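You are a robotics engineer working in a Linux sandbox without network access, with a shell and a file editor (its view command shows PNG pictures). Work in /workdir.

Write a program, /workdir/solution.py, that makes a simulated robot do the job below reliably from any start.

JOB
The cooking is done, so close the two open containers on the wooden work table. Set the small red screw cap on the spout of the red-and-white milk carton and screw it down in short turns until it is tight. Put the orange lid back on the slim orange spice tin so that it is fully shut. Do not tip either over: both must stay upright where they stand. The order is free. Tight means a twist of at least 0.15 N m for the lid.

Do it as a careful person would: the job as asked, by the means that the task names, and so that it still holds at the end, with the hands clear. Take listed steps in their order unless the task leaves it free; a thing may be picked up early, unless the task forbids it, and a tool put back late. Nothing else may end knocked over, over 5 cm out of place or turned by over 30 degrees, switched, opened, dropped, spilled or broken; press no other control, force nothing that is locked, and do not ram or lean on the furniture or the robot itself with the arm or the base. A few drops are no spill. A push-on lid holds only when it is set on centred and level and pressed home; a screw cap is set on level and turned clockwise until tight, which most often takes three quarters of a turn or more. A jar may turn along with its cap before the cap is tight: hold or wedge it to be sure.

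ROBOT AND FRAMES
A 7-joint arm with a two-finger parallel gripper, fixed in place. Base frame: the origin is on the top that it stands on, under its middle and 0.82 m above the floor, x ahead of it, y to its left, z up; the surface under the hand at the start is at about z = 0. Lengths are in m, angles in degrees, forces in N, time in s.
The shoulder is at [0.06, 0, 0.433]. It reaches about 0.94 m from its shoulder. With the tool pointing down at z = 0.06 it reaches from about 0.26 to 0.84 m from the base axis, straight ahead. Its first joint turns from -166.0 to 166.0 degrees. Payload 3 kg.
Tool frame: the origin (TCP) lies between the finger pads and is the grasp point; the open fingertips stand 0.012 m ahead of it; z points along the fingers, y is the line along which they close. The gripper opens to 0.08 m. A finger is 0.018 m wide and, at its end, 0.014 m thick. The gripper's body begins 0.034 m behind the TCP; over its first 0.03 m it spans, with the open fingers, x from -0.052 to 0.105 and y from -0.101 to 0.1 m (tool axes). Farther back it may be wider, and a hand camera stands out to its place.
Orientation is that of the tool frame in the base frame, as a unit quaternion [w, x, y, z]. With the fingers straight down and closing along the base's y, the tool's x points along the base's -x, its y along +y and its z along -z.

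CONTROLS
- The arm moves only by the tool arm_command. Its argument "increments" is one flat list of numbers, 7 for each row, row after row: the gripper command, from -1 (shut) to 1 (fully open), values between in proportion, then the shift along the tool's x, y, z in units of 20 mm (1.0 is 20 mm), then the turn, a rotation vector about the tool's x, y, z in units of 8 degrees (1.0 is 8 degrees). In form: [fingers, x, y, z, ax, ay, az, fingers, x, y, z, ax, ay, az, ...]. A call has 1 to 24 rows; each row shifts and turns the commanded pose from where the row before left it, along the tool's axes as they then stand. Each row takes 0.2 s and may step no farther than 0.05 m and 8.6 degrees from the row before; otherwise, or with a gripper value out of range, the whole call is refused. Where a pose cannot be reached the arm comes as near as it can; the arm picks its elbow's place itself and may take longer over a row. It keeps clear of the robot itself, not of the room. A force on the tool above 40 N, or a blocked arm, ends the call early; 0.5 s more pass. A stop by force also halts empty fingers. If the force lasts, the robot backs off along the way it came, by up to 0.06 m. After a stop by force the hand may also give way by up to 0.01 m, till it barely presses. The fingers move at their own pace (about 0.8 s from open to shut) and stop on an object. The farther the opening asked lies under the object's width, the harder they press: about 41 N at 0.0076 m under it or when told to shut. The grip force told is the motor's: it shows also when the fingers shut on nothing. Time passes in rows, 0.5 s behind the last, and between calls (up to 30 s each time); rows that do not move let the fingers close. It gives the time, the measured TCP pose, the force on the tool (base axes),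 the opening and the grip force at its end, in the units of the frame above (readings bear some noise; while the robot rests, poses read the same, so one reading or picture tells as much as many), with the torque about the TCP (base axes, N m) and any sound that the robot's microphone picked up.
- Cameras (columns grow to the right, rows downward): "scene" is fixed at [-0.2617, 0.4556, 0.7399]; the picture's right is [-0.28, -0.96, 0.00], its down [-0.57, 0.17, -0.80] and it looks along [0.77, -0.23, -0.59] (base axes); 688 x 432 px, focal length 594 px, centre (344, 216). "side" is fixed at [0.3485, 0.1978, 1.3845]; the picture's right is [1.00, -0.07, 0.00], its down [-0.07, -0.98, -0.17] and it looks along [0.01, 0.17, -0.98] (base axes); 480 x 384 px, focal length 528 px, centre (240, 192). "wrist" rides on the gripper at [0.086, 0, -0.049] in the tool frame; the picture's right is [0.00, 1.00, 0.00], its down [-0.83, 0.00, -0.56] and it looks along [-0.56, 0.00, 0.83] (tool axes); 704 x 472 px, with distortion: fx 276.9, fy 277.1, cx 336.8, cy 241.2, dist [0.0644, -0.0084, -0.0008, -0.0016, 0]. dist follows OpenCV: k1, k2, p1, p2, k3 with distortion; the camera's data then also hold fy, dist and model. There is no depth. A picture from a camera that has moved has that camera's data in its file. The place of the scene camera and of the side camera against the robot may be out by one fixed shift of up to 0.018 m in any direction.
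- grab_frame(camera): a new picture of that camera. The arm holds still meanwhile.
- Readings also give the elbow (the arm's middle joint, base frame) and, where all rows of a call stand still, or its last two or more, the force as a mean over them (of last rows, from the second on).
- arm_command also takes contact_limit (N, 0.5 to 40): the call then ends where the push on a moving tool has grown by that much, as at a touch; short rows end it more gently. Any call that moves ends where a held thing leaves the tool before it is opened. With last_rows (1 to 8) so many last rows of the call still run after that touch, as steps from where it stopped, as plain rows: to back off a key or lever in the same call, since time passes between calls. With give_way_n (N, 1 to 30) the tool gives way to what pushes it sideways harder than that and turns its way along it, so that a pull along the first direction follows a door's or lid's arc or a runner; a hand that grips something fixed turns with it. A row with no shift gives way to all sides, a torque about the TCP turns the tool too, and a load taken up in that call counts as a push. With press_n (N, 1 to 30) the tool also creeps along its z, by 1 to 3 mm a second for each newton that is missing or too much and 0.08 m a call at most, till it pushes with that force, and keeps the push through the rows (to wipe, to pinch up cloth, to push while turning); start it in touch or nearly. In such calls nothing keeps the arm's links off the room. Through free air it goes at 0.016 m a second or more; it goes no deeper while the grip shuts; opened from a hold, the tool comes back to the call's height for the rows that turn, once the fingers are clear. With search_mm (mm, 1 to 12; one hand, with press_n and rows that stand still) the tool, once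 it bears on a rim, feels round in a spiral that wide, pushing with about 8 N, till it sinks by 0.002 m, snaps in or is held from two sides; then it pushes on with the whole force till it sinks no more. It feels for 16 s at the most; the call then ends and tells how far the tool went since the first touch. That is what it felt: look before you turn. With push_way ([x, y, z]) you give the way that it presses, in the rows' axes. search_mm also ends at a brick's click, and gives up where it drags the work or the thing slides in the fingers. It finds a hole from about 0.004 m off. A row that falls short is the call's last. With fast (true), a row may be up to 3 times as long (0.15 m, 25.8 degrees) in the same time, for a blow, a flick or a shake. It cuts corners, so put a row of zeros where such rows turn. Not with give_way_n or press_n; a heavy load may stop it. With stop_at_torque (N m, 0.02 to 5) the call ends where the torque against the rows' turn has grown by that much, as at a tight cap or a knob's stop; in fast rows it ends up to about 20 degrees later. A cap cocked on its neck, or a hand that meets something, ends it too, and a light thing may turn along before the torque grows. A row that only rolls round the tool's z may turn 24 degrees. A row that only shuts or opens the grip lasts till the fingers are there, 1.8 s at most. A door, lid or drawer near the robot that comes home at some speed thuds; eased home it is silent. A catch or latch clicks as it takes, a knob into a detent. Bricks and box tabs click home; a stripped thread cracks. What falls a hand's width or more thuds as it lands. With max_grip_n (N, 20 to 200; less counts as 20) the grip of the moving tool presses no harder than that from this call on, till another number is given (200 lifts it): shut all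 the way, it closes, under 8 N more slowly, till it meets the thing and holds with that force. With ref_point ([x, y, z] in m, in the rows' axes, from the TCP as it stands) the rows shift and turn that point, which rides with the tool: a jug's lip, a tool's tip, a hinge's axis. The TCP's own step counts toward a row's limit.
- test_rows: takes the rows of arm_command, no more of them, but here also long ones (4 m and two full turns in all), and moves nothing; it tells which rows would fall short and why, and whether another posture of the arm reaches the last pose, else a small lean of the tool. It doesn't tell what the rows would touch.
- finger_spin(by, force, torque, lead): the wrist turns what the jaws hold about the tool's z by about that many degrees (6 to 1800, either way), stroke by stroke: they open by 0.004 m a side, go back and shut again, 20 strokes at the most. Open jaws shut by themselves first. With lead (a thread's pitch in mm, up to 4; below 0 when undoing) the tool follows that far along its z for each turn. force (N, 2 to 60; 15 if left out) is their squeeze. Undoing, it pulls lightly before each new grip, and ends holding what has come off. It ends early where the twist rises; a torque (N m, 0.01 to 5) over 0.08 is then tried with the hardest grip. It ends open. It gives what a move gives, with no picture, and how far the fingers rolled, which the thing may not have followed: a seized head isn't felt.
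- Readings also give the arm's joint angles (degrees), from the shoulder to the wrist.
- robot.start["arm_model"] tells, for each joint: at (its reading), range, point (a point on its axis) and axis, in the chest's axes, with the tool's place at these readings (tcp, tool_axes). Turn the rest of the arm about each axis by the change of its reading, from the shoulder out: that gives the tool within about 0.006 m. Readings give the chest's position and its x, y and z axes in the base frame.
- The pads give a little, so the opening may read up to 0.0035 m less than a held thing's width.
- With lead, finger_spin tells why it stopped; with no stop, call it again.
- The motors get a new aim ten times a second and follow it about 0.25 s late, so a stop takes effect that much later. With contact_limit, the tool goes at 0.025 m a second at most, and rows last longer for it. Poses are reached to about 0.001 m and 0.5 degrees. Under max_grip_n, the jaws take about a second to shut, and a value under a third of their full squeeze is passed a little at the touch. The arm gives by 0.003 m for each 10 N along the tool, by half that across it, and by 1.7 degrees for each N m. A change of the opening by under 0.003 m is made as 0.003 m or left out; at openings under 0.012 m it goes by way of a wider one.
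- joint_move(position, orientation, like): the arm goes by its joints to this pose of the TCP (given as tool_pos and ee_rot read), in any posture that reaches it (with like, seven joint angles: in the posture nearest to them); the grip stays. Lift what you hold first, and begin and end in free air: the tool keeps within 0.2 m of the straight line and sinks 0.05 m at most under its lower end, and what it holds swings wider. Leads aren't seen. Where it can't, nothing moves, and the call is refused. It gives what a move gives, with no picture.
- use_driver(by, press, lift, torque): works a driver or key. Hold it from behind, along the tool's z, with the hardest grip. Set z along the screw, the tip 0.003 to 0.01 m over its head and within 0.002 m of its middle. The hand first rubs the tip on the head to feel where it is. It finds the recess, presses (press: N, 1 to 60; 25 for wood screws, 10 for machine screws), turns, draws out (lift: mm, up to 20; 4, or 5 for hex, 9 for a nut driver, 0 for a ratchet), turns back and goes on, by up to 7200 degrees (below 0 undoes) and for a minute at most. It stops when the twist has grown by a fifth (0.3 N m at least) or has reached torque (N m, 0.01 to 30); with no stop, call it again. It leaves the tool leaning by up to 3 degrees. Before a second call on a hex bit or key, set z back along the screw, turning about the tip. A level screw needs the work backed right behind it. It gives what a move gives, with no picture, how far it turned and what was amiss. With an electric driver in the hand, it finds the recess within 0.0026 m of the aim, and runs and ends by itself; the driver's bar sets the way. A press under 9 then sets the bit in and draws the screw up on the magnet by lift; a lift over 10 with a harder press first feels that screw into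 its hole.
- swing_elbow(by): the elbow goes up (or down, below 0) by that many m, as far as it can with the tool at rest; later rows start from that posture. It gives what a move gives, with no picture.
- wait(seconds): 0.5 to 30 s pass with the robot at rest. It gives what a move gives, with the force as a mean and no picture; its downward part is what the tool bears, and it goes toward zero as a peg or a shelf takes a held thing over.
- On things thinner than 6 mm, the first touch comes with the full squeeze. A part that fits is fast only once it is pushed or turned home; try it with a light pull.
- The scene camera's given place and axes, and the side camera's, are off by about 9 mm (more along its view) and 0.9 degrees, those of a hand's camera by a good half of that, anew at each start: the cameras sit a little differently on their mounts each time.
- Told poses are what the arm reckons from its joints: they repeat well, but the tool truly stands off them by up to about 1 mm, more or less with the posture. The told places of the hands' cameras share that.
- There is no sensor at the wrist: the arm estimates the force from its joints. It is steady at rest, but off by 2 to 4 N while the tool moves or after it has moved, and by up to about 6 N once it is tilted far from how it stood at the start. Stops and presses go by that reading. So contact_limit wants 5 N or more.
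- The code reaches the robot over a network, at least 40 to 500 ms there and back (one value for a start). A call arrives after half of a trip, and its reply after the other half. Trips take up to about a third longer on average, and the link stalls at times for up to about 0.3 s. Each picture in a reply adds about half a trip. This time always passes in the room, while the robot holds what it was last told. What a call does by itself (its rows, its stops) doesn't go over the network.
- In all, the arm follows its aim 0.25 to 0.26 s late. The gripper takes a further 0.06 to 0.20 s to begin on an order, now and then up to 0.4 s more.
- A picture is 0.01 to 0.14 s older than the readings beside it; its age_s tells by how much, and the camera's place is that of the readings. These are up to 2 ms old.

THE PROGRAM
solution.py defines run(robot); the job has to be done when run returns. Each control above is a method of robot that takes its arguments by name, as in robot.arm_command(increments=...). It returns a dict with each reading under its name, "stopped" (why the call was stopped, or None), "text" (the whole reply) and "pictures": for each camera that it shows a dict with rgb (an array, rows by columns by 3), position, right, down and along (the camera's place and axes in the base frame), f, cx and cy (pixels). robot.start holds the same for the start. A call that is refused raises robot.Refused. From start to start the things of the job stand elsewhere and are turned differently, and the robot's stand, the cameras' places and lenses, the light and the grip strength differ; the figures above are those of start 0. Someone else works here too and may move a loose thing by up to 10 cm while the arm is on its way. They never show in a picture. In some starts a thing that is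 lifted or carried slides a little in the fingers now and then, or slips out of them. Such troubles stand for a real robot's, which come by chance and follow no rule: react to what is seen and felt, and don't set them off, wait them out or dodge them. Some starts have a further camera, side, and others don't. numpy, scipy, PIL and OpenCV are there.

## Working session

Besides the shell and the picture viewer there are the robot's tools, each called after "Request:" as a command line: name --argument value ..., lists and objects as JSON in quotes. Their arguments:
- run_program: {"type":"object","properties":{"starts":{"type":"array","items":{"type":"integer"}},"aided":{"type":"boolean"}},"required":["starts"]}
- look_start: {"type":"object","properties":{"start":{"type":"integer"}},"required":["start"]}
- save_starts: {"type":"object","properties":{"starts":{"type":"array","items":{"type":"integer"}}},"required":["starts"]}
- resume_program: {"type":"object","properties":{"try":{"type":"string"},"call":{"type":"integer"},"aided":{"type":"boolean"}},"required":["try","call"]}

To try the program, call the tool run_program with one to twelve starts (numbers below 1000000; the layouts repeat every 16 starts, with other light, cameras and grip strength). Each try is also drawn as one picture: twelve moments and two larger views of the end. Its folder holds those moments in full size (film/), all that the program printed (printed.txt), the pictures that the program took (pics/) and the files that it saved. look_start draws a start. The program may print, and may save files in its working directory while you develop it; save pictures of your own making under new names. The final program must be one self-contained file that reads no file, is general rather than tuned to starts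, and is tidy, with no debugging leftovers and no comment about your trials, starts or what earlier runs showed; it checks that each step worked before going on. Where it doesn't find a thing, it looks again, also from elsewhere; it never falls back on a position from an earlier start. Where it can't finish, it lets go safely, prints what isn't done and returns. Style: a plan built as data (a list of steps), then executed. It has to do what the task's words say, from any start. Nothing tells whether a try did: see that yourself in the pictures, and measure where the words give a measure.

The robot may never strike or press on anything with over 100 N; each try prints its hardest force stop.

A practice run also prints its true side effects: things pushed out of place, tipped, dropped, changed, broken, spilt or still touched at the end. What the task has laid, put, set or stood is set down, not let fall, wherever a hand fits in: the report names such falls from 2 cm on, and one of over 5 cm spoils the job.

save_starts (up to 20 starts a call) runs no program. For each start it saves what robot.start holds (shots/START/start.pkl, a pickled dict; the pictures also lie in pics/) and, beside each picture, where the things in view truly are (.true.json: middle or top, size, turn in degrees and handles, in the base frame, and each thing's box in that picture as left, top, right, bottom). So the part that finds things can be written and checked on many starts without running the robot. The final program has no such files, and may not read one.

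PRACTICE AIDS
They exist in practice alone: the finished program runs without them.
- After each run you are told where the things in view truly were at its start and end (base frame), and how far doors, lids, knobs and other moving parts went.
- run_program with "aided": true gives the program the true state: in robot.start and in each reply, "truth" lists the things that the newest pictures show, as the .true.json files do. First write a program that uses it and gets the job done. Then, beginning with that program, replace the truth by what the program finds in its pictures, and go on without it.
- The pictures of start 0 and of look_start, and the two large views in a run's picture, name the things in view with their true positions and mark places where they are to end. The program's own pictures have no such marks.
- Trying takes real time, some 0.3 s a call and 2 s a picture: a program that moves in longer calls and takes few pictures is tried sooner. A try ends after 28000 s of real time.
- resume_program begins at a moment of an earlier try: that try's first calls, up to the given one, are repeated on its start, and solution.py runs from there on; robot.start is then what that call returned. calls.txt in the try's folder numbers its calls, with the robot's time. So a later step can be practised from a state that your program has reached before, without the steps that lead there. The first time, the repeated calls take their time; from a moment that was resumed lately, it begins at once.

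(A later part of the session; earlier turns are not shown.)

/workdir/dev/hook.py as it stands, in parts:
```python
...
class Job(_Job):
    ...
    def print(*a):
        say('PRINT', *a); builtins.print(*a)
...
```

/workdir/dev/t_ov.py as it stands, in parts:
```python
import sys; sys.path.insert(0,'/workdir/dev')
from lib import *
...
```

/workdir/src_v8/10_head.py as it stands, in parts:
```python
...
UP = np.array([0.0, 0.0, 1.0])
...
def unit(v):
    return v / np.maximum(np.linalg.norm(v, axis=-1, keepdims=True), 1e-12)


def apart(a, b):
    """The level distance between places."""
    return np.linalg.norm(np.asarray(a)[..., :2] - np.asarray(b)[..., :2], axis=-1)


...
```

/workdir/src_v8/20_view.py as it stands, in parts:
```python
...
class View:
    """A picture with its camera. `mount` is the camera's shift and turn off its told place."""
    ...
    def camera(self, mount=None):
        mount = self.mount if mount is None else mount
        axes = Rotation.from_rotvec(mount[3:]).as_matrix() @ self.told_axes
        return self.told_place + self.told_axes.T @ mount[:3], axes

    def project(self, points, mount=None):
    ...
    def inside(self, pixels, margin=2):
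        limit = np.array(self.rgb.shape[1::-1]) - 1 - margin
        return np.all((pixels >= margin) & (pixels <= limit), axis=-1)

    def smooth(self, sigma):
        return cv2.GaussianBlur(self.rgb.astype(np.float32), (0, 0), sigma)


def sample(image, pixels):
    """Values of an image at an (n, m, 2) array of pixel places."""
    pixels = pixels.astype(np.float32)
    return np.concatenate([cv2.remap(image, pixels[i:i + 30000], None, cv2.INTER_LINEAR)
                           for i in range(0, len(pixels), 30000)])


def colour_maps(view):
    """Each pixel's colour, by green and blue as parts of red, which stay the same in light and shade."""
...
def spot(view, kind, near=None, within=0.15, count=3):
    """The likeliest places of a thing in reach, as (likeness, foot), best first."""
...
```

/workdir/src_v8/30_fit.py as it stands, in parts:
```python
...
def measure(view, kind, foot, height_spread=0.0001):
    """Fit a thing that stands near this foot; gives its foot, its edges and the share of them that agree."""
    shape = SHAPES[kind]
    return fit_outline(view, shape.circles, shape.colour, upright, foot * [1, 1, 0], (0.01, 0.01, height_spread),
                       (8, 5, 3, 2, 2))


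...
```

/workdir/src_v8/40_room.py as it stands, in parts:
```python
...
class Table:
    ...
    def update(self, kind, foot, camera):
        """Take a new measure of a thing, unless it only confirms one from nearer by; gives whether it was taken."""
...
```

Request:
run_program --starts '[128,145,162,179,196,213,230,247]'

```text
start 128: the program ran to its end; ended at 440 s after 423 calls; force stops 0; side effects: none; picture: runs/042_start128/film.png
truly, at the start (base frame, m): milk carton middle [0.311, 0.219, 0.099], turned -156.0 degrees; cinnamon tin middle [0.445, 0.582, 0.054], turned -165.0 degrees; glazed bowl middle [0.47, 0.166, 0.025], turned -42.0 degrees; lid middle [0.375, 0.262, 0.006], turned 135.0 degrees; green-banded coffee cup middle [0.574, 0.239, 0.029], turned 165.0 degrees; unshelled almond middle [0.366, 0.082, 0.015], turned -131.0 degrees; unshelled almond middle [0.389, 0.06, 0.015], turned -137.0 degrees
truly, at the end (base frame, m): milk carton middle [0.319, 0.207, 0.099], turned -156.0 degrees; cinnamon tin middle [0.444, 0.581, 0.054], turned -166.0 degrees; cinnamon tin lid middle [0.444, 0.581, 0.103], turned 174.0 degrees; chocolate box middle [0.689, 0.385, 0.05], turned -127.0 degrees; lid middle [0.319, 0.207, 0.196], turned -138.0 degrees; noodle box middle [0.781, 0.463, 0.06], turned -141.0 degrees
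truly, parts that move: left table drawer slides from 0 (shut) to 328 (open) mm: 0 at the start, 0 to 0 on the way, 0 at the end
Both containers are closed.

start 145: the program ran to its end; ended at 443 s after 388 calls; force stops 0; side effects: none; picture: runs/042_start145/film.png
truly, at the start (base frame, m): milk carton middle [0.229, 0.286, 0.099], turned 59.0 degrees; cinnamon tin middle [0.535, 0.547, 0.054], turned -53.0 degrees; lid middle [0.375, 0.262, 0.006], turned 135.0 degrees; cinnamon tin lid middle [0.453, 0.481, 0.007], turned 135.0 degrees; green-banded coffee cup middle [0.574, 0.239, 0.029], turned 165.0 degrees; glazed bowl middle [0.47, 0.166, 0.025], turned -42.0 degrees; chocolate box middle [0.689, 0.385, 0.05], turned -127.0 degrees; unshelled almond middle [0.366, 0.082, 0.015], turned -131.0 degrees; unshelled almond middle [0.389, 0.06, 0.015], turned -137.0 degrees; unshelled almond middle [0.418, 0.034, 0.015], turned -135.0 degrees
truly, at the end (base frame, m): milk carton middle [0.231, 0.28, 0.099], turned 59.0 degrees; cinnamon tin middle [0.534, 0.547, 0.054], turned -54.0 degrees; cinnamon tin lid middle [0.534, 0.547, 0.103], turned 133.0 degrees; chocolate box middle [0.689, 0.385, 0.05], turned -127.0 degrees; noodle box middle [0.781, 0.463, 0.06], turned -141.0 degrees; green-banded coffee cup middle [0.574, 0.239, 0.029], turned 165.0 degrees; lid middle [0.231, 0.28, 0.196], turned -113.0 degrees
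truly, parts that move: left table drawer slides from 0 (shut) to 328 (open) mm: 0 at the start, 0 to 0 on the way, 0 at the end
Both containers are closed.

start 162: the program ran to its end; ended at 610 s after 756 calls; force stops 0; side effects: none; picture: runs/042_start162/film.png
truly, at the start (base frame, m): milk carton middle [0.506, 0.337, 0.099], turned -120.0 degrees; cinnamon tin middle [0.619, 0.479, 0.054], turned 134.0 degrees; cinnamon tin lid middle [0.453, 0.481, 0.007], turned 135.0 degrees; lid middle [0.375, 0.262, 0.006], turned 135.0 degrees; green-banded coffee cup middle [0.574, 0.239, 0.029], turned 165.0 degrees; glazed bowl middle [0.47, 0.166, 0.025], turned -42.0 degrees; chocolate box middle [0.689, 0.385, 0.05], turned -127.0 degrees; unshelled almond middle [0.366, 0.082, 0.015], turned -131.0 degrees
truly, at the end (base frame, m): milk carton middle [0.503, 0.333, 0.099], turned -120.0 degrees; cinnamon tin middle [0.619, 0.479, 0.054], turned 134.0 degrees; lid middle [0.503, 0.333, 0.196], turned -76.0 degrees; chocolate box middle [0.689, 0.385, 0.05], turned -127.0 degrees; noodle box middle [0.781, 0.463, 0.06], turned -141.0 degrees; cinnamon tin lid middle [0.453, 0.481, 0.007], turned 135.0 degrees; green-banded coffee cup middle [0.574, 0.239, 0.029], turned 165.0 degrees; brass weight middle [0.813, 0.269, 0.018], turned -135.0 degrees; brass weight middle [0.788, 0.244, 0.014], turned -135.0 degrees; brass weight middle [0.845, 0.301, 0.022], turned -135.0 degrees; brass weight middle [0.884, 0.339, 0.03], turned -135.0 degrees; glazed bowl middle [0.47, 0.166, 0.025], turned -42.0 degrees; brass weight middle [0.93, 0.385, 0.038], turned -135.0 degrees
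truly, parts that move: left table drawer slides from 0 (shut) to 328 (open) mm: 0 at the start, 0 to 0 on the way, 0 at the end; coffee mill wheel turns from 0 (shut) to 360 (open) degrees: 0 at the start, 0 to 0 on the way, 0 at the end; almond cracker lever turns from 0 (shut) to 80 (open) degrees: -0 at the start, -0 to -0 on the way, -0 at the end; citrus press lever turns from 0 (shut) to 80 (open) degrees: -0 at the start, -0 to -0 on the way, -0 at the end
Could not find the tin: the tin is nowhere to be seen
Could not find the tin: the tin is nowhere to be seen
Could not find the tin: the tin does not show from above where it seemed to be
Could not find the tin: the tin does not show from above where it seemed to be
Could not find the tin: the tin does not show from above where it seemed to be
Could not find the tin: the tin is nowhere to be seen
Could not find the tin: the tin does not show from above where it seemed to be
Could not find the tin: the tin does not show from above where it seemed to be
Not done: find the tin; see that the lid lies right side up; bring the lid into the open; pick up the lid; set the lid on the tin; see that the lid sits squarely; press the lid home; check the lid

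start 179: the program ran to its end; ended at 468 s after 452 calls; force stops 0; side effects: none; picture: runs/042_start179/film.png
truly, at the start (base frame, m): milk carton middle [0.583, 0.389, 0.099], turned 117.0 degrees; cinnamon tin middle [0.498, 0.348, 0.054], turned -32.0 degrees; lid middle [0.339, 0.226, 0.006], turned 135.0 degrees
truly, at the end (base frame, m): milk carton middle [0.58, 0.386, 0.099], turned 117.0 degrees; cinnamon tin middle [0.498, 0.348, 0.054], turned -33.0 degrees; lid middle [0.58, 0.386, 0.196], turned -152.0 degrees; cinnamon tin lid middle [0.498, 0.348, 0.103], turned 155.0 degrees; chocolate box middle [0.654, 0.35, 0.05], turned -127.0 degrees; green-banded coffee cup middle [0.538, 0.204, 0.029], turned 165.0 degrees; glazed bowl middle [0.435, 0.131, 0.025], turned -42.0 degrees; noodle box middle [0.746, 0.428, 0.06], turned -141.0 degrees; brass weight middle [0.753, 0.209, 0.014], turned -135.0 degrees; brass weight middle [0.778, 0.233, 0.018], turned -135.0 degrees; brass weight middle [0.81, 0.265, 0.022], turned -135.0 degrees; unshelled almond middle [0.33, 0.047, 0.015], turned -131.0 degrees
Both containers are closed.

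start 196: the program ran to its end; ended at 416 s after 409 calls; force stops 0; side effects: none; picture: runs/042_start196/film.png
truly, at the start (base frame, m): milk carton middle [0.188, 0.256, 0.099], turned -81.0 degrees; cinnamon tin middle [0.298, 0.387, 0.054], turned 115.0 degrees; lid middle [0.339, 0.226, 0.006], turned 135.0 degrees; cinnamon tin lid middle [0.417, 0.445, 0.007], turned 135.0 degrees; green-banded coffee cup middle [0.538, 0.204, 0.029], turned 165.0 degrees; glazed bowl middle [0.435, 0.131, 0.025], turned -42.0 degrees; chocolate box middle [0.654, 0.35, 0.05], turned -127.0 degrees
truly, at the end (base frame, m): milk carton middle [0.191, 0.25, 0.099], turned -82.0 degrees; cinnamon tin middle [0.298, 0.387, 0.054], turned 115.0 degrees; cinnamon tin lid middle [0.298, 0.387, 0.103], turned 140.0 degrees; lid middle [0.191, 0.25, 0.196], turned 150.0 degrees; glazed bowl middle [0.435, 0.131, 0.025], turned -42.0 degrees; green-banded coffee cup middle [0.538, 0.204, 0.029], turned 165.0 degrees; chocolate box middle [0.654, 0.35, 0.05], turned -127.0 degrees; unshelled almond middle [0.33, 0.047, 0.015], turned -131.0 degrees
truly, parts that move: left table drawer slides from 0 (shut) to 328 (open) mm: 0 at the start, 0 to 0 on the way, 0 at the end
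Both containers are closed.

start 213: the program ran to its end; ended at 421 s after 412 calls; force stops 0; side effects: none; picture: runs/042_start213/film.png
truly, at the start (base frame, m): milk carton middle [0.197, 0.322, 0.099], turned -152.0 degrees; cinnamon tin middle [0.602, 0.488, 0.054], turned -18.0 degrees; lid middle [0.375, 0.262, 0.006], turned 135.0 degrees
truly, at the end (base frame, m): milk carton middle [0.197, 0.316, 0.099], turned -152.0 degrees; cinnamon tin middle [0.601, 0.487, 0.054], turned -17.0 degrees; cinnamon tin lid middle [0.601, 0.487, 0.103], turned 112.0 degrees; chocolate box middle [0.689, 0.385, 0.05], turned -127.0 degrees; noodle box middle [0.781, 0.463, 0.06], turned -141.0 degrees; green-banded coffee cup middle [0.574, 0.239, 0.029], turned 165.0 degrees; brass weight middle [0.845, 0.301, 0.022], turned -135.0 degrees; brass weight middle [0.813, 0.269, 0.018], turned -135.0 degrees; brass weight middle [0.884, 0.339, 0.03], turned -135.0 degrees; brass weight middle [0.788, 0.244, 0.014], turned -135.0 degrees; brass weight middle [0.93, 0.385, 0.038], turned -135.0 degrees; glazed bowl middle [0.47, 0.166, 0.025], turned -42.0 degrees
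Both containers are closed.

start 230: the program ran to its end; ended at 410 s after 421 calls; force stops 0; side effects: none; picture: runs/042_start230/film.png
truly, at the start (base frame, m): milk carton middle [0.316, -0.052, 0.099], turned -6.0 degrees; cinnamon tin middle [0.787, 0.086, 0.054], turned 102.0 degrees
truly, at the end (base frame, m): milk carton middle [0.311, -0.051, 0.099], turned -6.0 degrees; cinnamon tin middle [0.786, 0.087, 0.054], turned 102.0 degrees; cinnamon tin lid middle [0.786, 0.087, 0.103], turned 94.0 degrees; noodle box middle [0.83, -0.225, 0.06], turned 174.0 degrees; chocolate box middle [0.71, -0.215, 0.05], turned -172.0 degrees
Both containers are closed.

start 247: the program ran to its end; ended at 406 s after 387 calls; force stops 0; side effects: none; picture: runs/042_start247/film.png
truly, at the start (base frame, m): milk carton middle [0.311, 0.223, 0.099], turned 122.0 degrees; cinnamon tin middle [0.635, 0.47, 0.054], turned -17.0 degrees
truly, at the end (base frame, m): milk carton middle [0.312, 0.22, 0.099], turned 123.0 degrees; cinnamon tin middle [0.633, 0.469, 0.054], turned -18.0 degrees; cinnamon tin lid middle [0.633, 0.469, 0.103], turned 114.0 degrees; chocolate box middle [0.725, 0.421, 0.05], turned -127.0 degrees; noodle box middle [0.817, 0.499, 0.06], turned -141.0 degrees; green-banded coffee cup middle [0.609, 0.275, 0.029], turned 165.0 degrees; brass weight middle [0.849, 0.304, 0.018], turned -135.0 degrees; brass weight middle [0.824, 0.279, 0.014], turned -135.0 degrees; brass weight middle [0.88, 0.336, 0.022], turned -135.0 degrees; glazed bowl middle [0.506, 0.202, 0.025], turned -42.0 degrees; brass weight middle [0.919, 0.375, 0.03], turned -135.0 degrees; lid middle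 [0.312, 0.22, 0.196], turned -28.0 degrees; brass weight middle [0.965, 0.421, 0.038], turned -135.0 degrees
Both containers are closed.
```

```bash
cd /workdir && ls runs/042_start162 runs/042_start162/pics | head -30; ls runs/042_start162/pics | wc -l; ls runs/042_start162/pics | tail -5; sed -n 1,5p runs/042_start162/calls.txt; cat dev/lib.py; cat mont.py
```

```text
runs/042_start162:
calls.txt
film
film.png
pics
printed.txt
solution.py

runs/042_start162/pics:
000_scene.json
000_scene.png
000_side.json
000_side.png
000_wrist.json
000_wrist.png
001_wrist.json
001_wrist.png
004_wrist.json
004_wrist.png
005_wrist.json
005_wrist.png
007_wrist.json
007_wrist.png
010_wrist.json
010_wrist.png
012_wrist.json
012_wrist.png
015_wrist.json
015_wrist.png
017_wrist.json
746
803_wrist.png
805_wrist.json
805_wrist.png
806_wrist.json
806_wrist.png
1 0.1 s grab_frame
2 1.9 s arm_command
3 2.8 s joint_move
4 2.9 s grab_frame
5 3.0 s grab_frame
import pickle, glob, sys, os
src = ''.join(open(f).read() for f in sorted(glob.glob('/workdir/src/*.py')))
exec(src)
np.set_printoptions(precision=4, suppress=True, linewidth=200)
def say(*a): pass
def err(*a): return ""
def near_truth(*a): return False
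def seat_error(*a): return ""
class Run:
    def __init__(s, name):
        s.dir = name if name.startswith('/') else glob.glob('/workdir/runs/%s*' % name)[0]
        d = pickle.load(open(s.dir + '/log.pkl', 'rb')); s.__dict__.update(d)
        files = sorted((f for f in glob.glob(s.dir + '/pics/*.png') if not os.path.basename(f).startswith('000')), key=lambda f: int(os.path.basename(f).split('_')[0]))
        calls = [i + 1 for i, (n, k, r) in enumerate(s.log) if r['pictures']]
        assert len(files) == len(calls), (len(files), len(calls))
        s.file = dict(zip(calls, files))
    def view(s, call, mount=None):
        p = dict(list(s.log[call - 1][2]['pictures'].values())[0]); p['rgb'] = cv2.imread(s.file[call])[:, :, ::-1].copy()
        return View(p, s.mount if mount is None else mount)
    def truth(s, call, name):
        for t in s.log[call - 1][2].get('truth', []):
            if t['name'] == name: return t
if __name__ == '__main__':
    r = Run(sys.argv[1]); cols, sc, box = sys.argv[2:5]
    os.system('rm -f /workdir/v/a.png')
    ims = []
    for c in map(int, sys.argv[5:]):
        im = cv2.imread(r.file[c])
        if box != 'all':
            x0, y0, x1, y1 = map(int, box.split(',')); im = im[y0:y1, x0:x1]
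        im = cv2.resize(im, None, fx=float(sc), fy=float(sc), interpolation=cv2.INTER_CUBIC if float(sc) > 1 else cv2.INTER_AREA)
        if ims: im = cv2.resize(im, ims[0].shape[1::-1])
        cv2.putText(im, str(c), (3, 14), 0, 0.5, (0, 255, 0), 1); ims.append(im)
    cols = int(cols)
    while len(ims) % cols: ims.append(ims[0] * 0)
    cv2.imwrite('/workdir/v/a.png', np.vstack([np.hstack(ims[i:i + cols]) for i in range(0, len(ims), cols)]))
import pickle,sys,cv2,numpy as np
cam=sys.argv[1]; out=sys.argv[2]
ims=[]
for s in map(int,sys.argv[3:]):
    d=pickle.load(open(f'shots/{s}/start.pkl','rb'))
    if cam not in d['pictures']: continue
    im=d['pictures'][cam]['rgb'][:,:,::-1].copy()
    im=cv2.resize(im,(688,432))
    cv2.putText(im,str(s),(5,25),0,0.8,(0,255,0),2)
    ims.append(im)
while len(ims)%2: ims.append(ims[0]*0)
cv2.imwrite(out,np.vstack([np.hstack(ims[i:i+2]) for i in range(0,len(ims),2)]))
```

View /workdir/runs/042_start162/film.png

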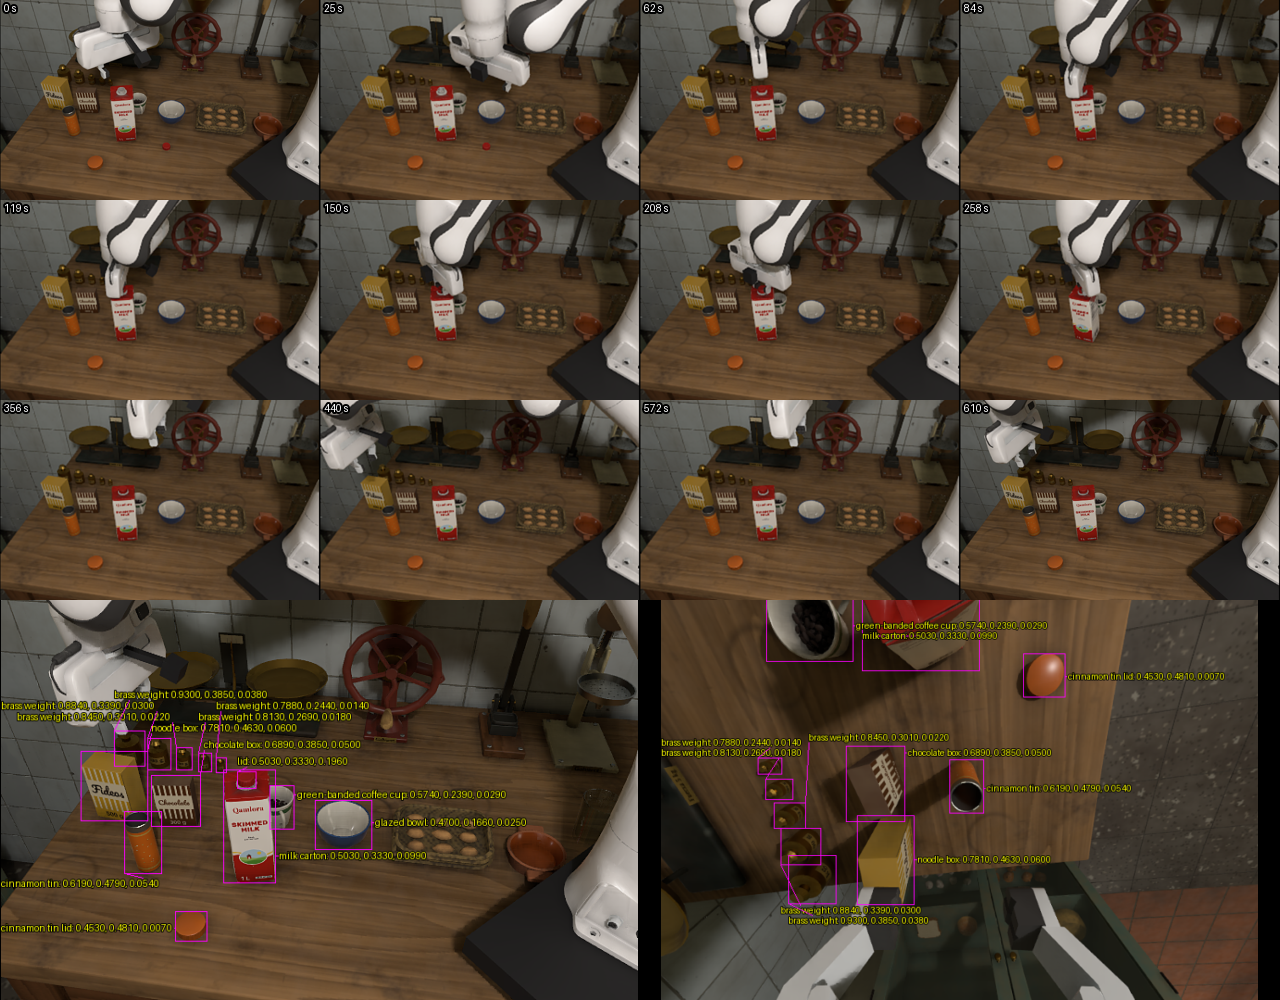

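```bash
cd /workdir && sed -n 330,470p solution.py; cat runs/042_start162/pics/806_wrist.json
```

```text
    return numbers, edges, edges.agreement(*placing(numbers))


def upright(foot):
    return foot, np.eye(3)


def measure(view, kind, foot, height_spread=0.0001):
    """Fit a thing that stands near this foot; gives its foot, its edges and the share of them that agree."""
    shape = SHAPES[kind]
    return fit_outline(view, shape.circles, shape.colour, upright, foot * [1, 1, 0], (0.01, 0.01, height_spread),
                       (8, 5, 3, 2, 2))


def measure_around(view, circles, colour, foot):
    """Fit an outline from a foot and from a little to each side of it; gives the best foot and its agreement."""
    fits = [fit_outline(view, circles, colour, upright, foot + shift, (0.005, 0.005, 0.0001), (8, 5, 3, 2, 2))
            for shift in np.r_[np.zeros((1, 3)), ring(6, 0.004)]]
    foot, _, agreement = max(fits, key=lambda fit: fit[2])
    return foot * [1, 1, 0], agreement


def measure_height(view, kind, foot, axes, guesses, play=0.00002, lower_edge=True):
    """How far above this foot a part shows, sought from several guesses; gives that and the agreement."""
    shape = SHAPES[kind]
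    fits = [fit_outline(view, shape.circles, shape.colour, lambda v: (foot + axes @ v, axes), guess * UP,
                        (play, play, 0.003), (6, 3, 2, 2), lower_edge) for guess in guesses]
    shift, _, agreement = max(fits, key=lambda fit: fit[2])
    return shift[2], agreement


def hollowness(view, kind, foot):
    """How much darker a part is just within its edge than on it: near 0 for its top, well above for its inside."""
    shape, red = SHAPES[kind], view.smooth(0.5)[..., 0]
    rings = np.array([ring(48, shape.radius - inset, shape.height) for inset in (0.0017, 0.0045)])
    edge, within = sample(red, view.project(foot + rings)) + 3
    return 1 - np.quantile(within / edge, 0.3)


def calibrate(mount, sightings):
    """Fit the camera's mount together with the feet of things seen from several sides.

    `sightings` is a list of (foot, edges in each picture); gives the mount and the feet.
    """
    def misfit(v):
        return np.concatenate([edges.misfit(v[6 + 3 * i:9 + 3 * i], mount=v[:6])
                               for i, (_, seen) in enumerate(sightings) for edges in seen])

    feet = np.array([foot for foot, _ in sightings])
    expected = np.r_[np.zeros(6), (feet * [1, 1, 0]).ravel()]
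    spread = np.r_[[0.004] * 3, [0.008] * 3, [0.02, 0.02, 0.0005] * len(feet)]
    numbers = np.r_[mount, feet.ravel()]
    for tolerance in (8.0, 2.0, 0.6):
        numbers = adjust(misfit, numbers, expected, spread, tolerance, rounds=3)
    return numbers[:6], numbers[6:].reshape(-1, 3)


def carton_heading(view, foot, near=None):
    """Fit the square of the carton's red top; gives its turn (of four alike) and the agreement."""
    half = SHAPES["carton"].radius
    quarters = [turn("z", 90 * i) for i in range(4)]

    def around(points):
        return np.vstack([np.asarray(points) @ q.T for q in quarters])

    if near is None:
        red, headings = colour_maps(view)["red"], np.arange(0.0, 90.0, 2.0)
        corners = around([(half - a, half - b, CARTON_TOP) for a, b in ((0.003, 0.003), (0.003, 0.01), (0.01, 0.003))])
        beyond = around([(half + 0.004, y, CARTON_TOP) for y in np.linspace(-0.025, 0.025, 5)])
        shares = [sample(red, view.project(np.array([foot + p @ turn("z", h).T for h in headings]))).mean(1)
                  for p in (corners, beyond)]
        near = headings[np.argmax(shares[0] - shares[1])]
    points = around([(half, y, CARTON_TOP) for y in np.linspace(-0.031, 0.031, 24)])
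    along = around([(0.0, 0.001, 0.0)] * 24)
    image, start = view.smooth(0.7), np.r_[foot, near]
    numbers = start
    for reach in (10, 5, 3):
        axes = turn("z", numbers[3])
        pixels = view.project(numbers[:3] + points @ axes.T)
        normals = unit((view.project(numbers[:3] + (points + along) @ axes.T) - pixels)[:, ::-1] * [1, -1])
        normals *= np.sign(np.sum(normals * (pixels - pixels.mean(0)), 1))[:, None]
        edges = trace(view, image, "red", points, pixels, normals, reach)
        numbers = adjust(lambda v: edges.misfit(v[:3], turn("z", v[3])), numbers, start,
                         np.array([0.001, 0.001, 0.0005, 10.0]), 0.4 * reach)
    return numbers[3], edges.agreement(numbers[:3], turn("z", numbers[3]), 1.5)


def relief(views):
    """Points that stand above the table, from pictures taken side by side (plane-sweep stereo)."""
    first, images = views[0], [view.smooth(0.8) for view in views]
    height, width = first.rgb.shape[:2]
    grid = np.stack(np.meshgrid(np.arange(0, width, 2), np.arange(0, height, 2)), -1)
    own, place, rays = images[0][::2, ::2], first.camera()[0], first.rays(grid.reshape(-1, 2))
    rays = (rays / -np.minimum(rays[:, 2:], -0.05)).reshape(*own.shape)
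    drops = 1 / np.linspace(1 / (place[2] + 0.02), 1 / (place[2] - 0.21), 80)
    costs = np.empty((len(drops), *own.shape[:2]), np.float32)
    for i, drop in enumerate(drops):
        points = (place + drop * rays).astype(np.float32)
        differences = [np.abs(sample(image, view.project(points)) - own).sum(2)
                       for view, image in zip(views[1:], images[1:])]
        costs[i] = cv2.blur(np.mean(differences, 0), (5, 5))
    best, least = costs.argmin(0), costs.min(0)
    rival = np.where(np.abs(np.arange(len(drops))[:, None, None] - best) > 3, costs, np.inf).min(0)
    points = place + drops[best][..., None] * rays
    sure = (rival > 1.5 * least + 2.0) & (points[..., 2] > 0.018) & (best < len(drops) - 1)
    return condensed(points[sure])


def condensed(points):
    """Drop lone points and draw the others toward their neighbours, as stereo matching widens all edges."""
    distances, neighbours = cKDTree(points).query(points, 60, distance_upper_bound=0.01)
    counts = np.isfinite(distances).sum(1)
    return (np.r_[points, np.zeros((1, 3))][neighbours].sum(1) / counts[:, None])[counts >= 16]


# ---------------------------------------------------------------- the arm's build, and room for it

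AMPLE_ROOM, LEAST_ROOM = 0.02, 0.003


def tool_axes(yaw, lean):
    """Fingers down, turned by yaw; a lean above 0 dips the camera's side of the hand."""
    return turn("z", yaw) @ np.diag([-1.0, 1.0, -1.0]) @ turn("y", -lean)


def yaw_and_lean(axes, near_yaw):
    yaw = np.degrees(np.arctan2(-axes[0, 1], axes[1, 1]))
    return near_yaw + wrap(yaw - near_yaw, 360), np.degrees(np.arcsin(-axes[2, 0]))


def block(xs, ys, zs):
    """Points on the faces of a box."""
    ticks = [np.linspace(low, high, 2 + int((high - low) / 0.008)) for low, high in (xs, ys, zs)]
    points = np.stack(np.meshgrid(*ticks), -1).reshape(-1, 3)
    return points[np.any((points == points.min(0)) | (points == points.max(0)), axis=1)]


HAND = np.vstack([block((-0.022, 0.022), (-0.101, 0.101), (-0.060, -0.034)),     # body, lower part
                  block((-0.032, 0.032), (-0.104, 0.104), (-0.125, -0.060)),     # body, upper part
                  block((-0.052, -0.030), (-0.017, 0.017), (-0.081, -0.044)),    # box on its back
                  block((0.030, 0.080), (-0.007, 0.007), (-0.097, -0.065)),      # camera's stalk
{"position": [0.5486, 0.3989, 0.3633], "right": [-0.609, 0.7932, -0.0016], "down": [0.7225, 0.5555, 0.4115], "along": [0.3272, 0.2494, -0.9114], "f": 276.9, "cx": 336.8, "cy": 241.2, "fy": 277.1, "dist": [0.0644, -0.0084, -0.0008, -0.0016, 0], "model": "radial", "age_s": 0.103}
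```

```bash
cd /workdir && cat > dev/t_tin.py <<'EOF'
import sys, json
sys.path.insert(0, '/workdir/dev')
from lib import *
def load(f, mount=None):
    p = json.load(open(f.replace('.png', '.json'))); p['rgb'] = cv2.imread(f)[:, :, ::-1].copy()
    if 'camera' in p and isinstance(p['camera'], dict): p.update(p['camera'])
    return View(p, mount)
if __name__ == '__main__':
    d = glob.glob('/workdir/runs/%s*' % sys.argv[1])[0]
    foot = np.array([float(sys.argv[2]), float(sys.argv[3]), 0])
    files = sorted(glob.glob(d + '/pics/*wrist.png'), key=lambda f: int(os.path.basename(f).split('_')[0]))
    lo, hi = int(sys.argv[4]), int(sys.argv[5])
    for f in files:
        n = int(os.path.basename(f).split('_')[0])
        if not lo <= n <= hi: continue
        v = load(f)
        px = v.project(foot + 0.107 * UP)
        if not v.inside(px, 10): print(n, 'out'); continue
        s = spot(v, 'tin')
        out = []
        for score, g in s:
            ft, _, ag = measure(v, 'tin', g, 0.005)
            out.append((round(score, 2), round(float(apart(g, foot)) * 1000, 1), round(ag, 2), round(float(apart(ft, foot)) * 1000, 1)))
        print(n, v.told_place, px.round(), out)
EOF
python dev/t_tin.py 042_start162 0.619 0.479 330 520
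```

```text
331 [0.5322 0.252  0.2557] [145. 328.] [(0.67, 8.1, np.float64(0.89), 5.4), (0.19, 192.1, 0.0, 192.1)]
333 [0.523  0.2511 0.2558] [168. 340.] [(0.64, 10.3, np.float64(0.74), 4.7), (0.19, 191.7, 0.0, 191.7)]
335 [0.5136 0.2478 0.2555] [197. 352.] [(0.55, 6.3, np.float64(0.83), 4.2), (0.26, 200.1, 0.0, 202.4), (0.16, 46.8, 0.0, 46.8)]
337 [0.5013 0.2468 0.2563] [217. 366.] [(0.25, 195.5, 0.0, 195.5), (0.25, 8.7, np.float64(0.81), 3.9)]
339 [0.4898 0.2487 0.2562] [238. 373.] [(0.23, 198.0, 0.0, 198.0)]
342 [0.4899 0.249  0.2563] [239. 374.] [(0.2, 203.0, 0.0, 203.1)]
344 [0.4901 0.2491 0.2565] [239. 374.] [(0.27, 192.8, 0.0, 192.8)]
346 [0.4907 0.249  0.2565] [239. 375.] [(0.22, 203.2, 0.0, 198.6)]
348 [0.4908 0.2492 0.2566] [239. 375.] [(0.24, 192.8, 0.0, 192.8)]
350 [0.5268 0.25   0.2564] [159. 343.] [(0.57, 15.6, np.float64(0.8), 5.4), (0.25, 196.6, 0.0, 199.4)]
354 [0.5331 0.2517 0.2719] [151. 320.] [(0.79, 5.2, np.float64(0.93), 4.7), (0.18, 200.6, 0.0, 200.6)]
356 [0.5329 0.2514 0.2557] [143. 331.] [(0.79, 7.8, np.float64(0.78), 5.0), (0.2, 44.1, 0.0, 44.1), (0.18, 192.4, 0.0, 192.4)]
359 [0.5334 0.2516 0.2556] [143. 331.] [(0.65, 9.3, np.float64(0.73), 5.3), (0.22, 188.6, 0.0, 188.6)]
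362 [0.5333 0.2519 0.2557] [144. 331.] [(0.77, 9.9, np.float64(0.9), 5.3), (0.25, 193.2, 0.0, 193.2), (0.15, 45.5, 0.0, 45.5)]
364 [0.5333 0.2516 0.2556] [145. 330.] [(0.83, 8.6, np.float64(0.94), 4.9), (0.18, 191.4, 0.0, 191.4)]
366 [0.5334 0.2519 0.2555] [144. 331.] [(0.82, 2.4, np.float64(0.93), 5.2), (0.2, 190.5, 0.0, 190.5), (0.15, 44.1, 0.0, 44.1)]
368 [0.5336 0.2524 0.2556] [145. 330.] [(0.66, 7.5, np.float64(0.92), 5.2), (0.26, 192.4, 0.0, 192.4)]
370 [0.5334 0.2517 0.2553] [144. 331.] [(0.74, 8.1, np.float64(0.78), 5.0), (0.18, 190.3, 0.0, 190.3)]
372 [0.5335 0.2516 0.2552] [143. 331.] [(0.84, 3.9, np.float64(0.8), 5.2), (0.18, 191.2, 0.0, 191.2), (0.16, 42.8, 0.0, 42.8)]
374 [0.5333 0.2518 0.2553] [144. 330.] [(0.85, 7.7, np.float64(0.91), 5.4), (0.21, 192.7, 0.0, 192.7), (0.16, 45.3, 0.0, 45.3)]
376 [0.5241 0.2504 0.2545] [169. 341.] [(0.71, 6.9, np.float64(0.87), 4.4), (0.2, 189.3, 0.0, 189.3)]
378 [0.5135 0.2468 0.2547] [195. 356.] [(0.59, 4.4, np.float64(0.82), 4.3), (0.24, 35.0, 0.0, 36.7), (0.23, 191.8, 0.0, 191.8)]
380 [0.5015 0.2459 0.2546] [218. 366.] [(0.24, 196.5, 0.0, 196.5), (0.23, 9.3, np.float64(0.77), 4.0)]
383 [0.5011 0.2461 0.2547] [219. 367.] [(0.28, 193.5, 0.0, 193.5), (0.19, 8.3, np.float64(0.79), 3.8)]
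385 [0.5007 0.2466 0.2548] [218. 367.] [(0.22, 198.4, 0.0, 198.4), (0.2, 11.8, np.float64(0.81), 3.9)]
387 [0.5005 0.2464 0.2548] [219. 367.] [(0.24, 197.2, 0.0, 197.2), (0.2, 8.5, np.float64(0.86), 3.9), (0.15, 170.3, 0.0, 170.3)]
389 [0.5008 0.2471 0.2552] [219. 367.] [(0.26, 197.1, 0.0, 197.1), (0.19, 8.3, np.float64(0.83), 3.8)]
391 [0.5006 0.2466 0.2551] [219. 367.] [(0.25, 195.2, 0.0, 195.2), (0.17, 5.8, np.float64(0.86), 3.8)]
393 [0.5291 0.2506 0.2551] [145. 337.] [(0.85, 7.6, np.float64(0.73), 5.0), (0.18, 188.7, 0.0, 188.7), (0.18, 43.9, 0.0, 43.9)]
396 [0.5295 0.2511 0.2717] [155. 322.] [(0.78, 6.5, np.float64(0.91), 4.8), (0.26, 201.3, 0.0, 197.8), (0.15, 44.1, 0.0, 44.1)]
397 [0.5295 0.2511 0.2716] [155. 322.] [(0.74, 5.6, np.float64(0.86), 4.8), (0.26, 203.1, 0.0, 197.5)]
401 [0.6169 0.4149 0.3632] [315. 188.] [(0.18, 147.1, 0.0, 147.1)]
402 [0.6168 0.415  0.3631] [315. 188.] [(0.15, 147.2, 0.0, 147.2)]
404 [0.6547 0.4273 0.3631] [357. 187.] []
407 [0.6665 0.3888 0.3629] [356. 228.] [(0.25, 5.6, np.float64(0.84), 2.9), (0.15, 132.3, 0.0, 132.3)]
409 [0.3204 0.2454 0.4833] [339. 348.] [(0.48, 3.5, np.float64(0.88), 6.5)]
411 [0.5548 0.4544 0.3637] [316. 194.] []
413 [0.5799 0.4224 0.363 ] [358. 194.] []
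415 [0.5475 0.398  0.3634] [357. 233.] []
417 [0.32   0.2464 0.4835] [337. 348.] []
419 [0.3213 0.2458 0.4833] [339. 349.] []
421 [0.3241 0.2415 0.4835] [344. 349.] []
424 [0.1493 0.2881 0.4837] [148. 355.] [(0.33, 24.9, np.float64(0.87), 13.4)]
425 [0.1493 0.2882 0.4837] [148. 355.] [(0.32, 24.0, np.float64(0.73), 12.9)]
429 out
430 out
433 [0.3162 0.0711 0.4832] [526. 354.] [(0.47, 683.4, 0.0, 683.4), (0.22, 775.6, 0.0, 775.6), (0.17, 22.9, 0.0, 24.5)]
434 [0.3162 0.0711 0.4832] [526. 354.] [(0.46, 681.4, 0.0, 681.4), (0.2, 782.0, 0.0, 787.7), (0.17, 10.8, np.float64(0.82), 3.9)]
437 out
438 out
439 out
442 [0.3192 0.2472 0.4832] [337. 347.] [(0.19, 22.5, np.float64(0.92), 9.1)]
443 [0.3192 0.2472 0.4832] [337. 347.] []
445 [0.3203 0.2457 0.4832] [338. 348.] []
447 [0.3237 0.2413 0.4833] [343. 347.] []
451 [0.1485 0.2876 0.4839] [148. 354.] [(0.5, 3.8, np.float64(0.77), 8.0)]
452 [0.1485 0.2877 0.4834] [148. 354.] [(0.27, 21.1, np.float64(0.88), 13.7)]
455 out
456 out
459 [0.3152 0.0712 0.4835] [526. 354.] [(0.48, 680.4, 0.0, 683.1), (0.25, 781.2, np.float64(0.19), 788.6), (0.17, 23.1, 0.0, 32.0)]
460 [0.3152 0.0712 0.4836] [526. 354.] [(0.48, 682.7, 0.0, 682.7), (0.2, 771.1, np.float64(0.17), 762.7), (0.17, 23.2, 0.0, 26.6)]
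463 out
464 out
465 out
469 [0.3188 0.2469 0.483 ] [338. 348.] []
470 [0.3188 0.2469 0.4831] [338. 348.] [(0.42, 4.5, np.float64(0.92), 5.8)]
472 [0.5551 0.4549 0.3626] [316. 192.] []
474 [0.58   0.4229 0.3629] [359. 192.] []
476 [0.5483 0.3989 0.3625] [358. 231.] []
478 [0.3189 0.2464 0.4827] [338. 348.] [(0.42, 3.7, np.float64(0.88), 6.8)]
480 [0.5553 0.4551 0.3618] [316. 192.] []
482 [0.5799 0.4232 0.3639] [358. 191.] []
484 [0.5485 0.3988 0.3631] [358. 231.] []
487 [0.3189 0.2462 0.4827] [338. 348.] []
488 [0.3189 0.2462 0.4827] [338. 348.] []
492 [0.3189 0.2462 0.4827] [338. 348.] [(0.44, 6.7, np.float64(0.88), 5.9)]
493 [0.3189 0.2462 0.4827] [338. 348.] [(0.46, 1.3, np.float64(0.87), 5.4)]
495 [0.5552 0.4547 0.3629] [316. 192.] []
497 [0.5802 0.4225 0.3634] [359. 191.] []
499 [0.5485 0.3982 0.3634] [358. 231.] []
502 [0.3197 0.2467 0.4833] [338. 347.] []
503 [0.3197 0.2467 0.4832] [338. 347.] [(0.51, 3.2, np.float64(0.87), 5.1)]
505 [0.556  0.4548 0.3639] [317. 191.] []
507 [0.5797 0.4239 0.3615] [358. 192.] []
509 [0.5486 0.3988 0.3634] [358. 230.] []
510 [0.5483 0.3989 0.3631] [357. 231.] []
513 [0.3191 0.2471 0.4834] [338. 348.] [(0.44, 5.2, np.float64(0.92), 5.5)]
514 [0.3191 0.2471 0.4834] [338. 347.] []
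518 [0.3191 0.2471 0.4834] [338. 347.] [(0.42, 3.5, np.float64(0.88), 6.3)]
519 [0.3191 0.2471 0.4834] [338. 347.] []
```

```bash
cd /workdir && cat > /tmp/a.py <<'EOF'
import sys
sys.path.insert(0, '/workdir/dev')
from t_tin import *
d='/workdir/runs/042_start162/pics/'
foot=np.array([0.619,0.479,0])
ims=[]
for n in (401,404,407,411,413,415,417,356):
    v=load(d+'%d_wrist.png'%n)
    m=colour_maps(v)
    c=v.project(foot+0.08*UP).astype(int)
    sl=(slice(c[1]-45,c[1]+45),slice(c[0]-45,c[0]+45))
    a=np.clip(v.rgb[sl][:,:,::-1].astype(float)*1.8,0,255).astype(np.uint8)
    o=np.dstack([(m['orange'][sl]*255).astype(np.uint8)]*3)
    s=np.dstack([(m['steel'][sl]*255).astype(np.uint8)]*3)
    ims.append(cv2.resize(np.vstack([a,o,s]),None,fx=2,fy=2,interpolation=cv2.INTER_NEAREST))
    sm=v.smooth(0.8)
    sight=unit(foot-v.camera()[0]); 
    ac=unit(np.cross(sight,UP)); fr=np.cross(ac,UP)
    print(n,[tuple(sample(sm,v.project(foot+0.02*(s*ac+np.sqrt(1-s*s)*fr)+0.05*UP)[None,None])[0,0].round().astype(int).tolist()) for s in(-.75,-.4,0,.4,.75)], 'mouth',sample(sm,v.project(foot+0.107*UP)[None,None])[0,0].round(), 'wood', sample(sm,v.project(foot+[-0.05,0.05,0])[None,None])[0,0].round())
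cv2.imwrite('/workdir/v/a.png',np.hstack(ims))
EOF
python /tmp/a.py
```

```text
401 [(72, 53, 27), (60, 46, 27), (51, 39, 21), (41, 26, 9), (21, 15, 4)] mouth [4. 4. 3.] wood [78. 75. 58.]
404 [(73, 58, 36), (55, 42, 24), (43, 27, 7), (38, 25, 7), (25, 20, 7)] mouth [7. 7. 5.] wood [89. 87. 67.]
407 [(59, 43, 22), (52, 37, 19), (47, 29, 8), (44, 26, 5), (35, 25, 11)] mouth [6. 4. 2.] wood [78. 78. 66.]
411 [(109, 76, 37), (111, 77, 38), (99, 67, 29), (79, 59, 33), (49, 42, 29)] mouth [9. 7. 4.] wood [84. 80. 61.]
413 [(110, 81, 44), (101, 69, 33), (78, 57, 30), (61, 47, 27), (37, 29, 15)] mouth [12. 10.  7.] wood [86. 84. 64.]
415 [(105, 71, 32), (100, 65, 25), (76, 52, 23), (59, 41, 20), (41, 31, 16)] mouth [10.  6.  3.] wood [83. 80. 61.]
417 [(114, 73, 27), (108, 68, 20), (90, 56, 14), (65, 39, 9), (55, 37, 16)] mouth [20. 27. 29.] wood [84. 81. 63.]
356 [(90, 56, 14), (68, 41, 8), (50, 28, 5), (44, 25, 3), (52, 42, 27)] mouth [15. 21. 22.] wood [61. 72. 69.]
```

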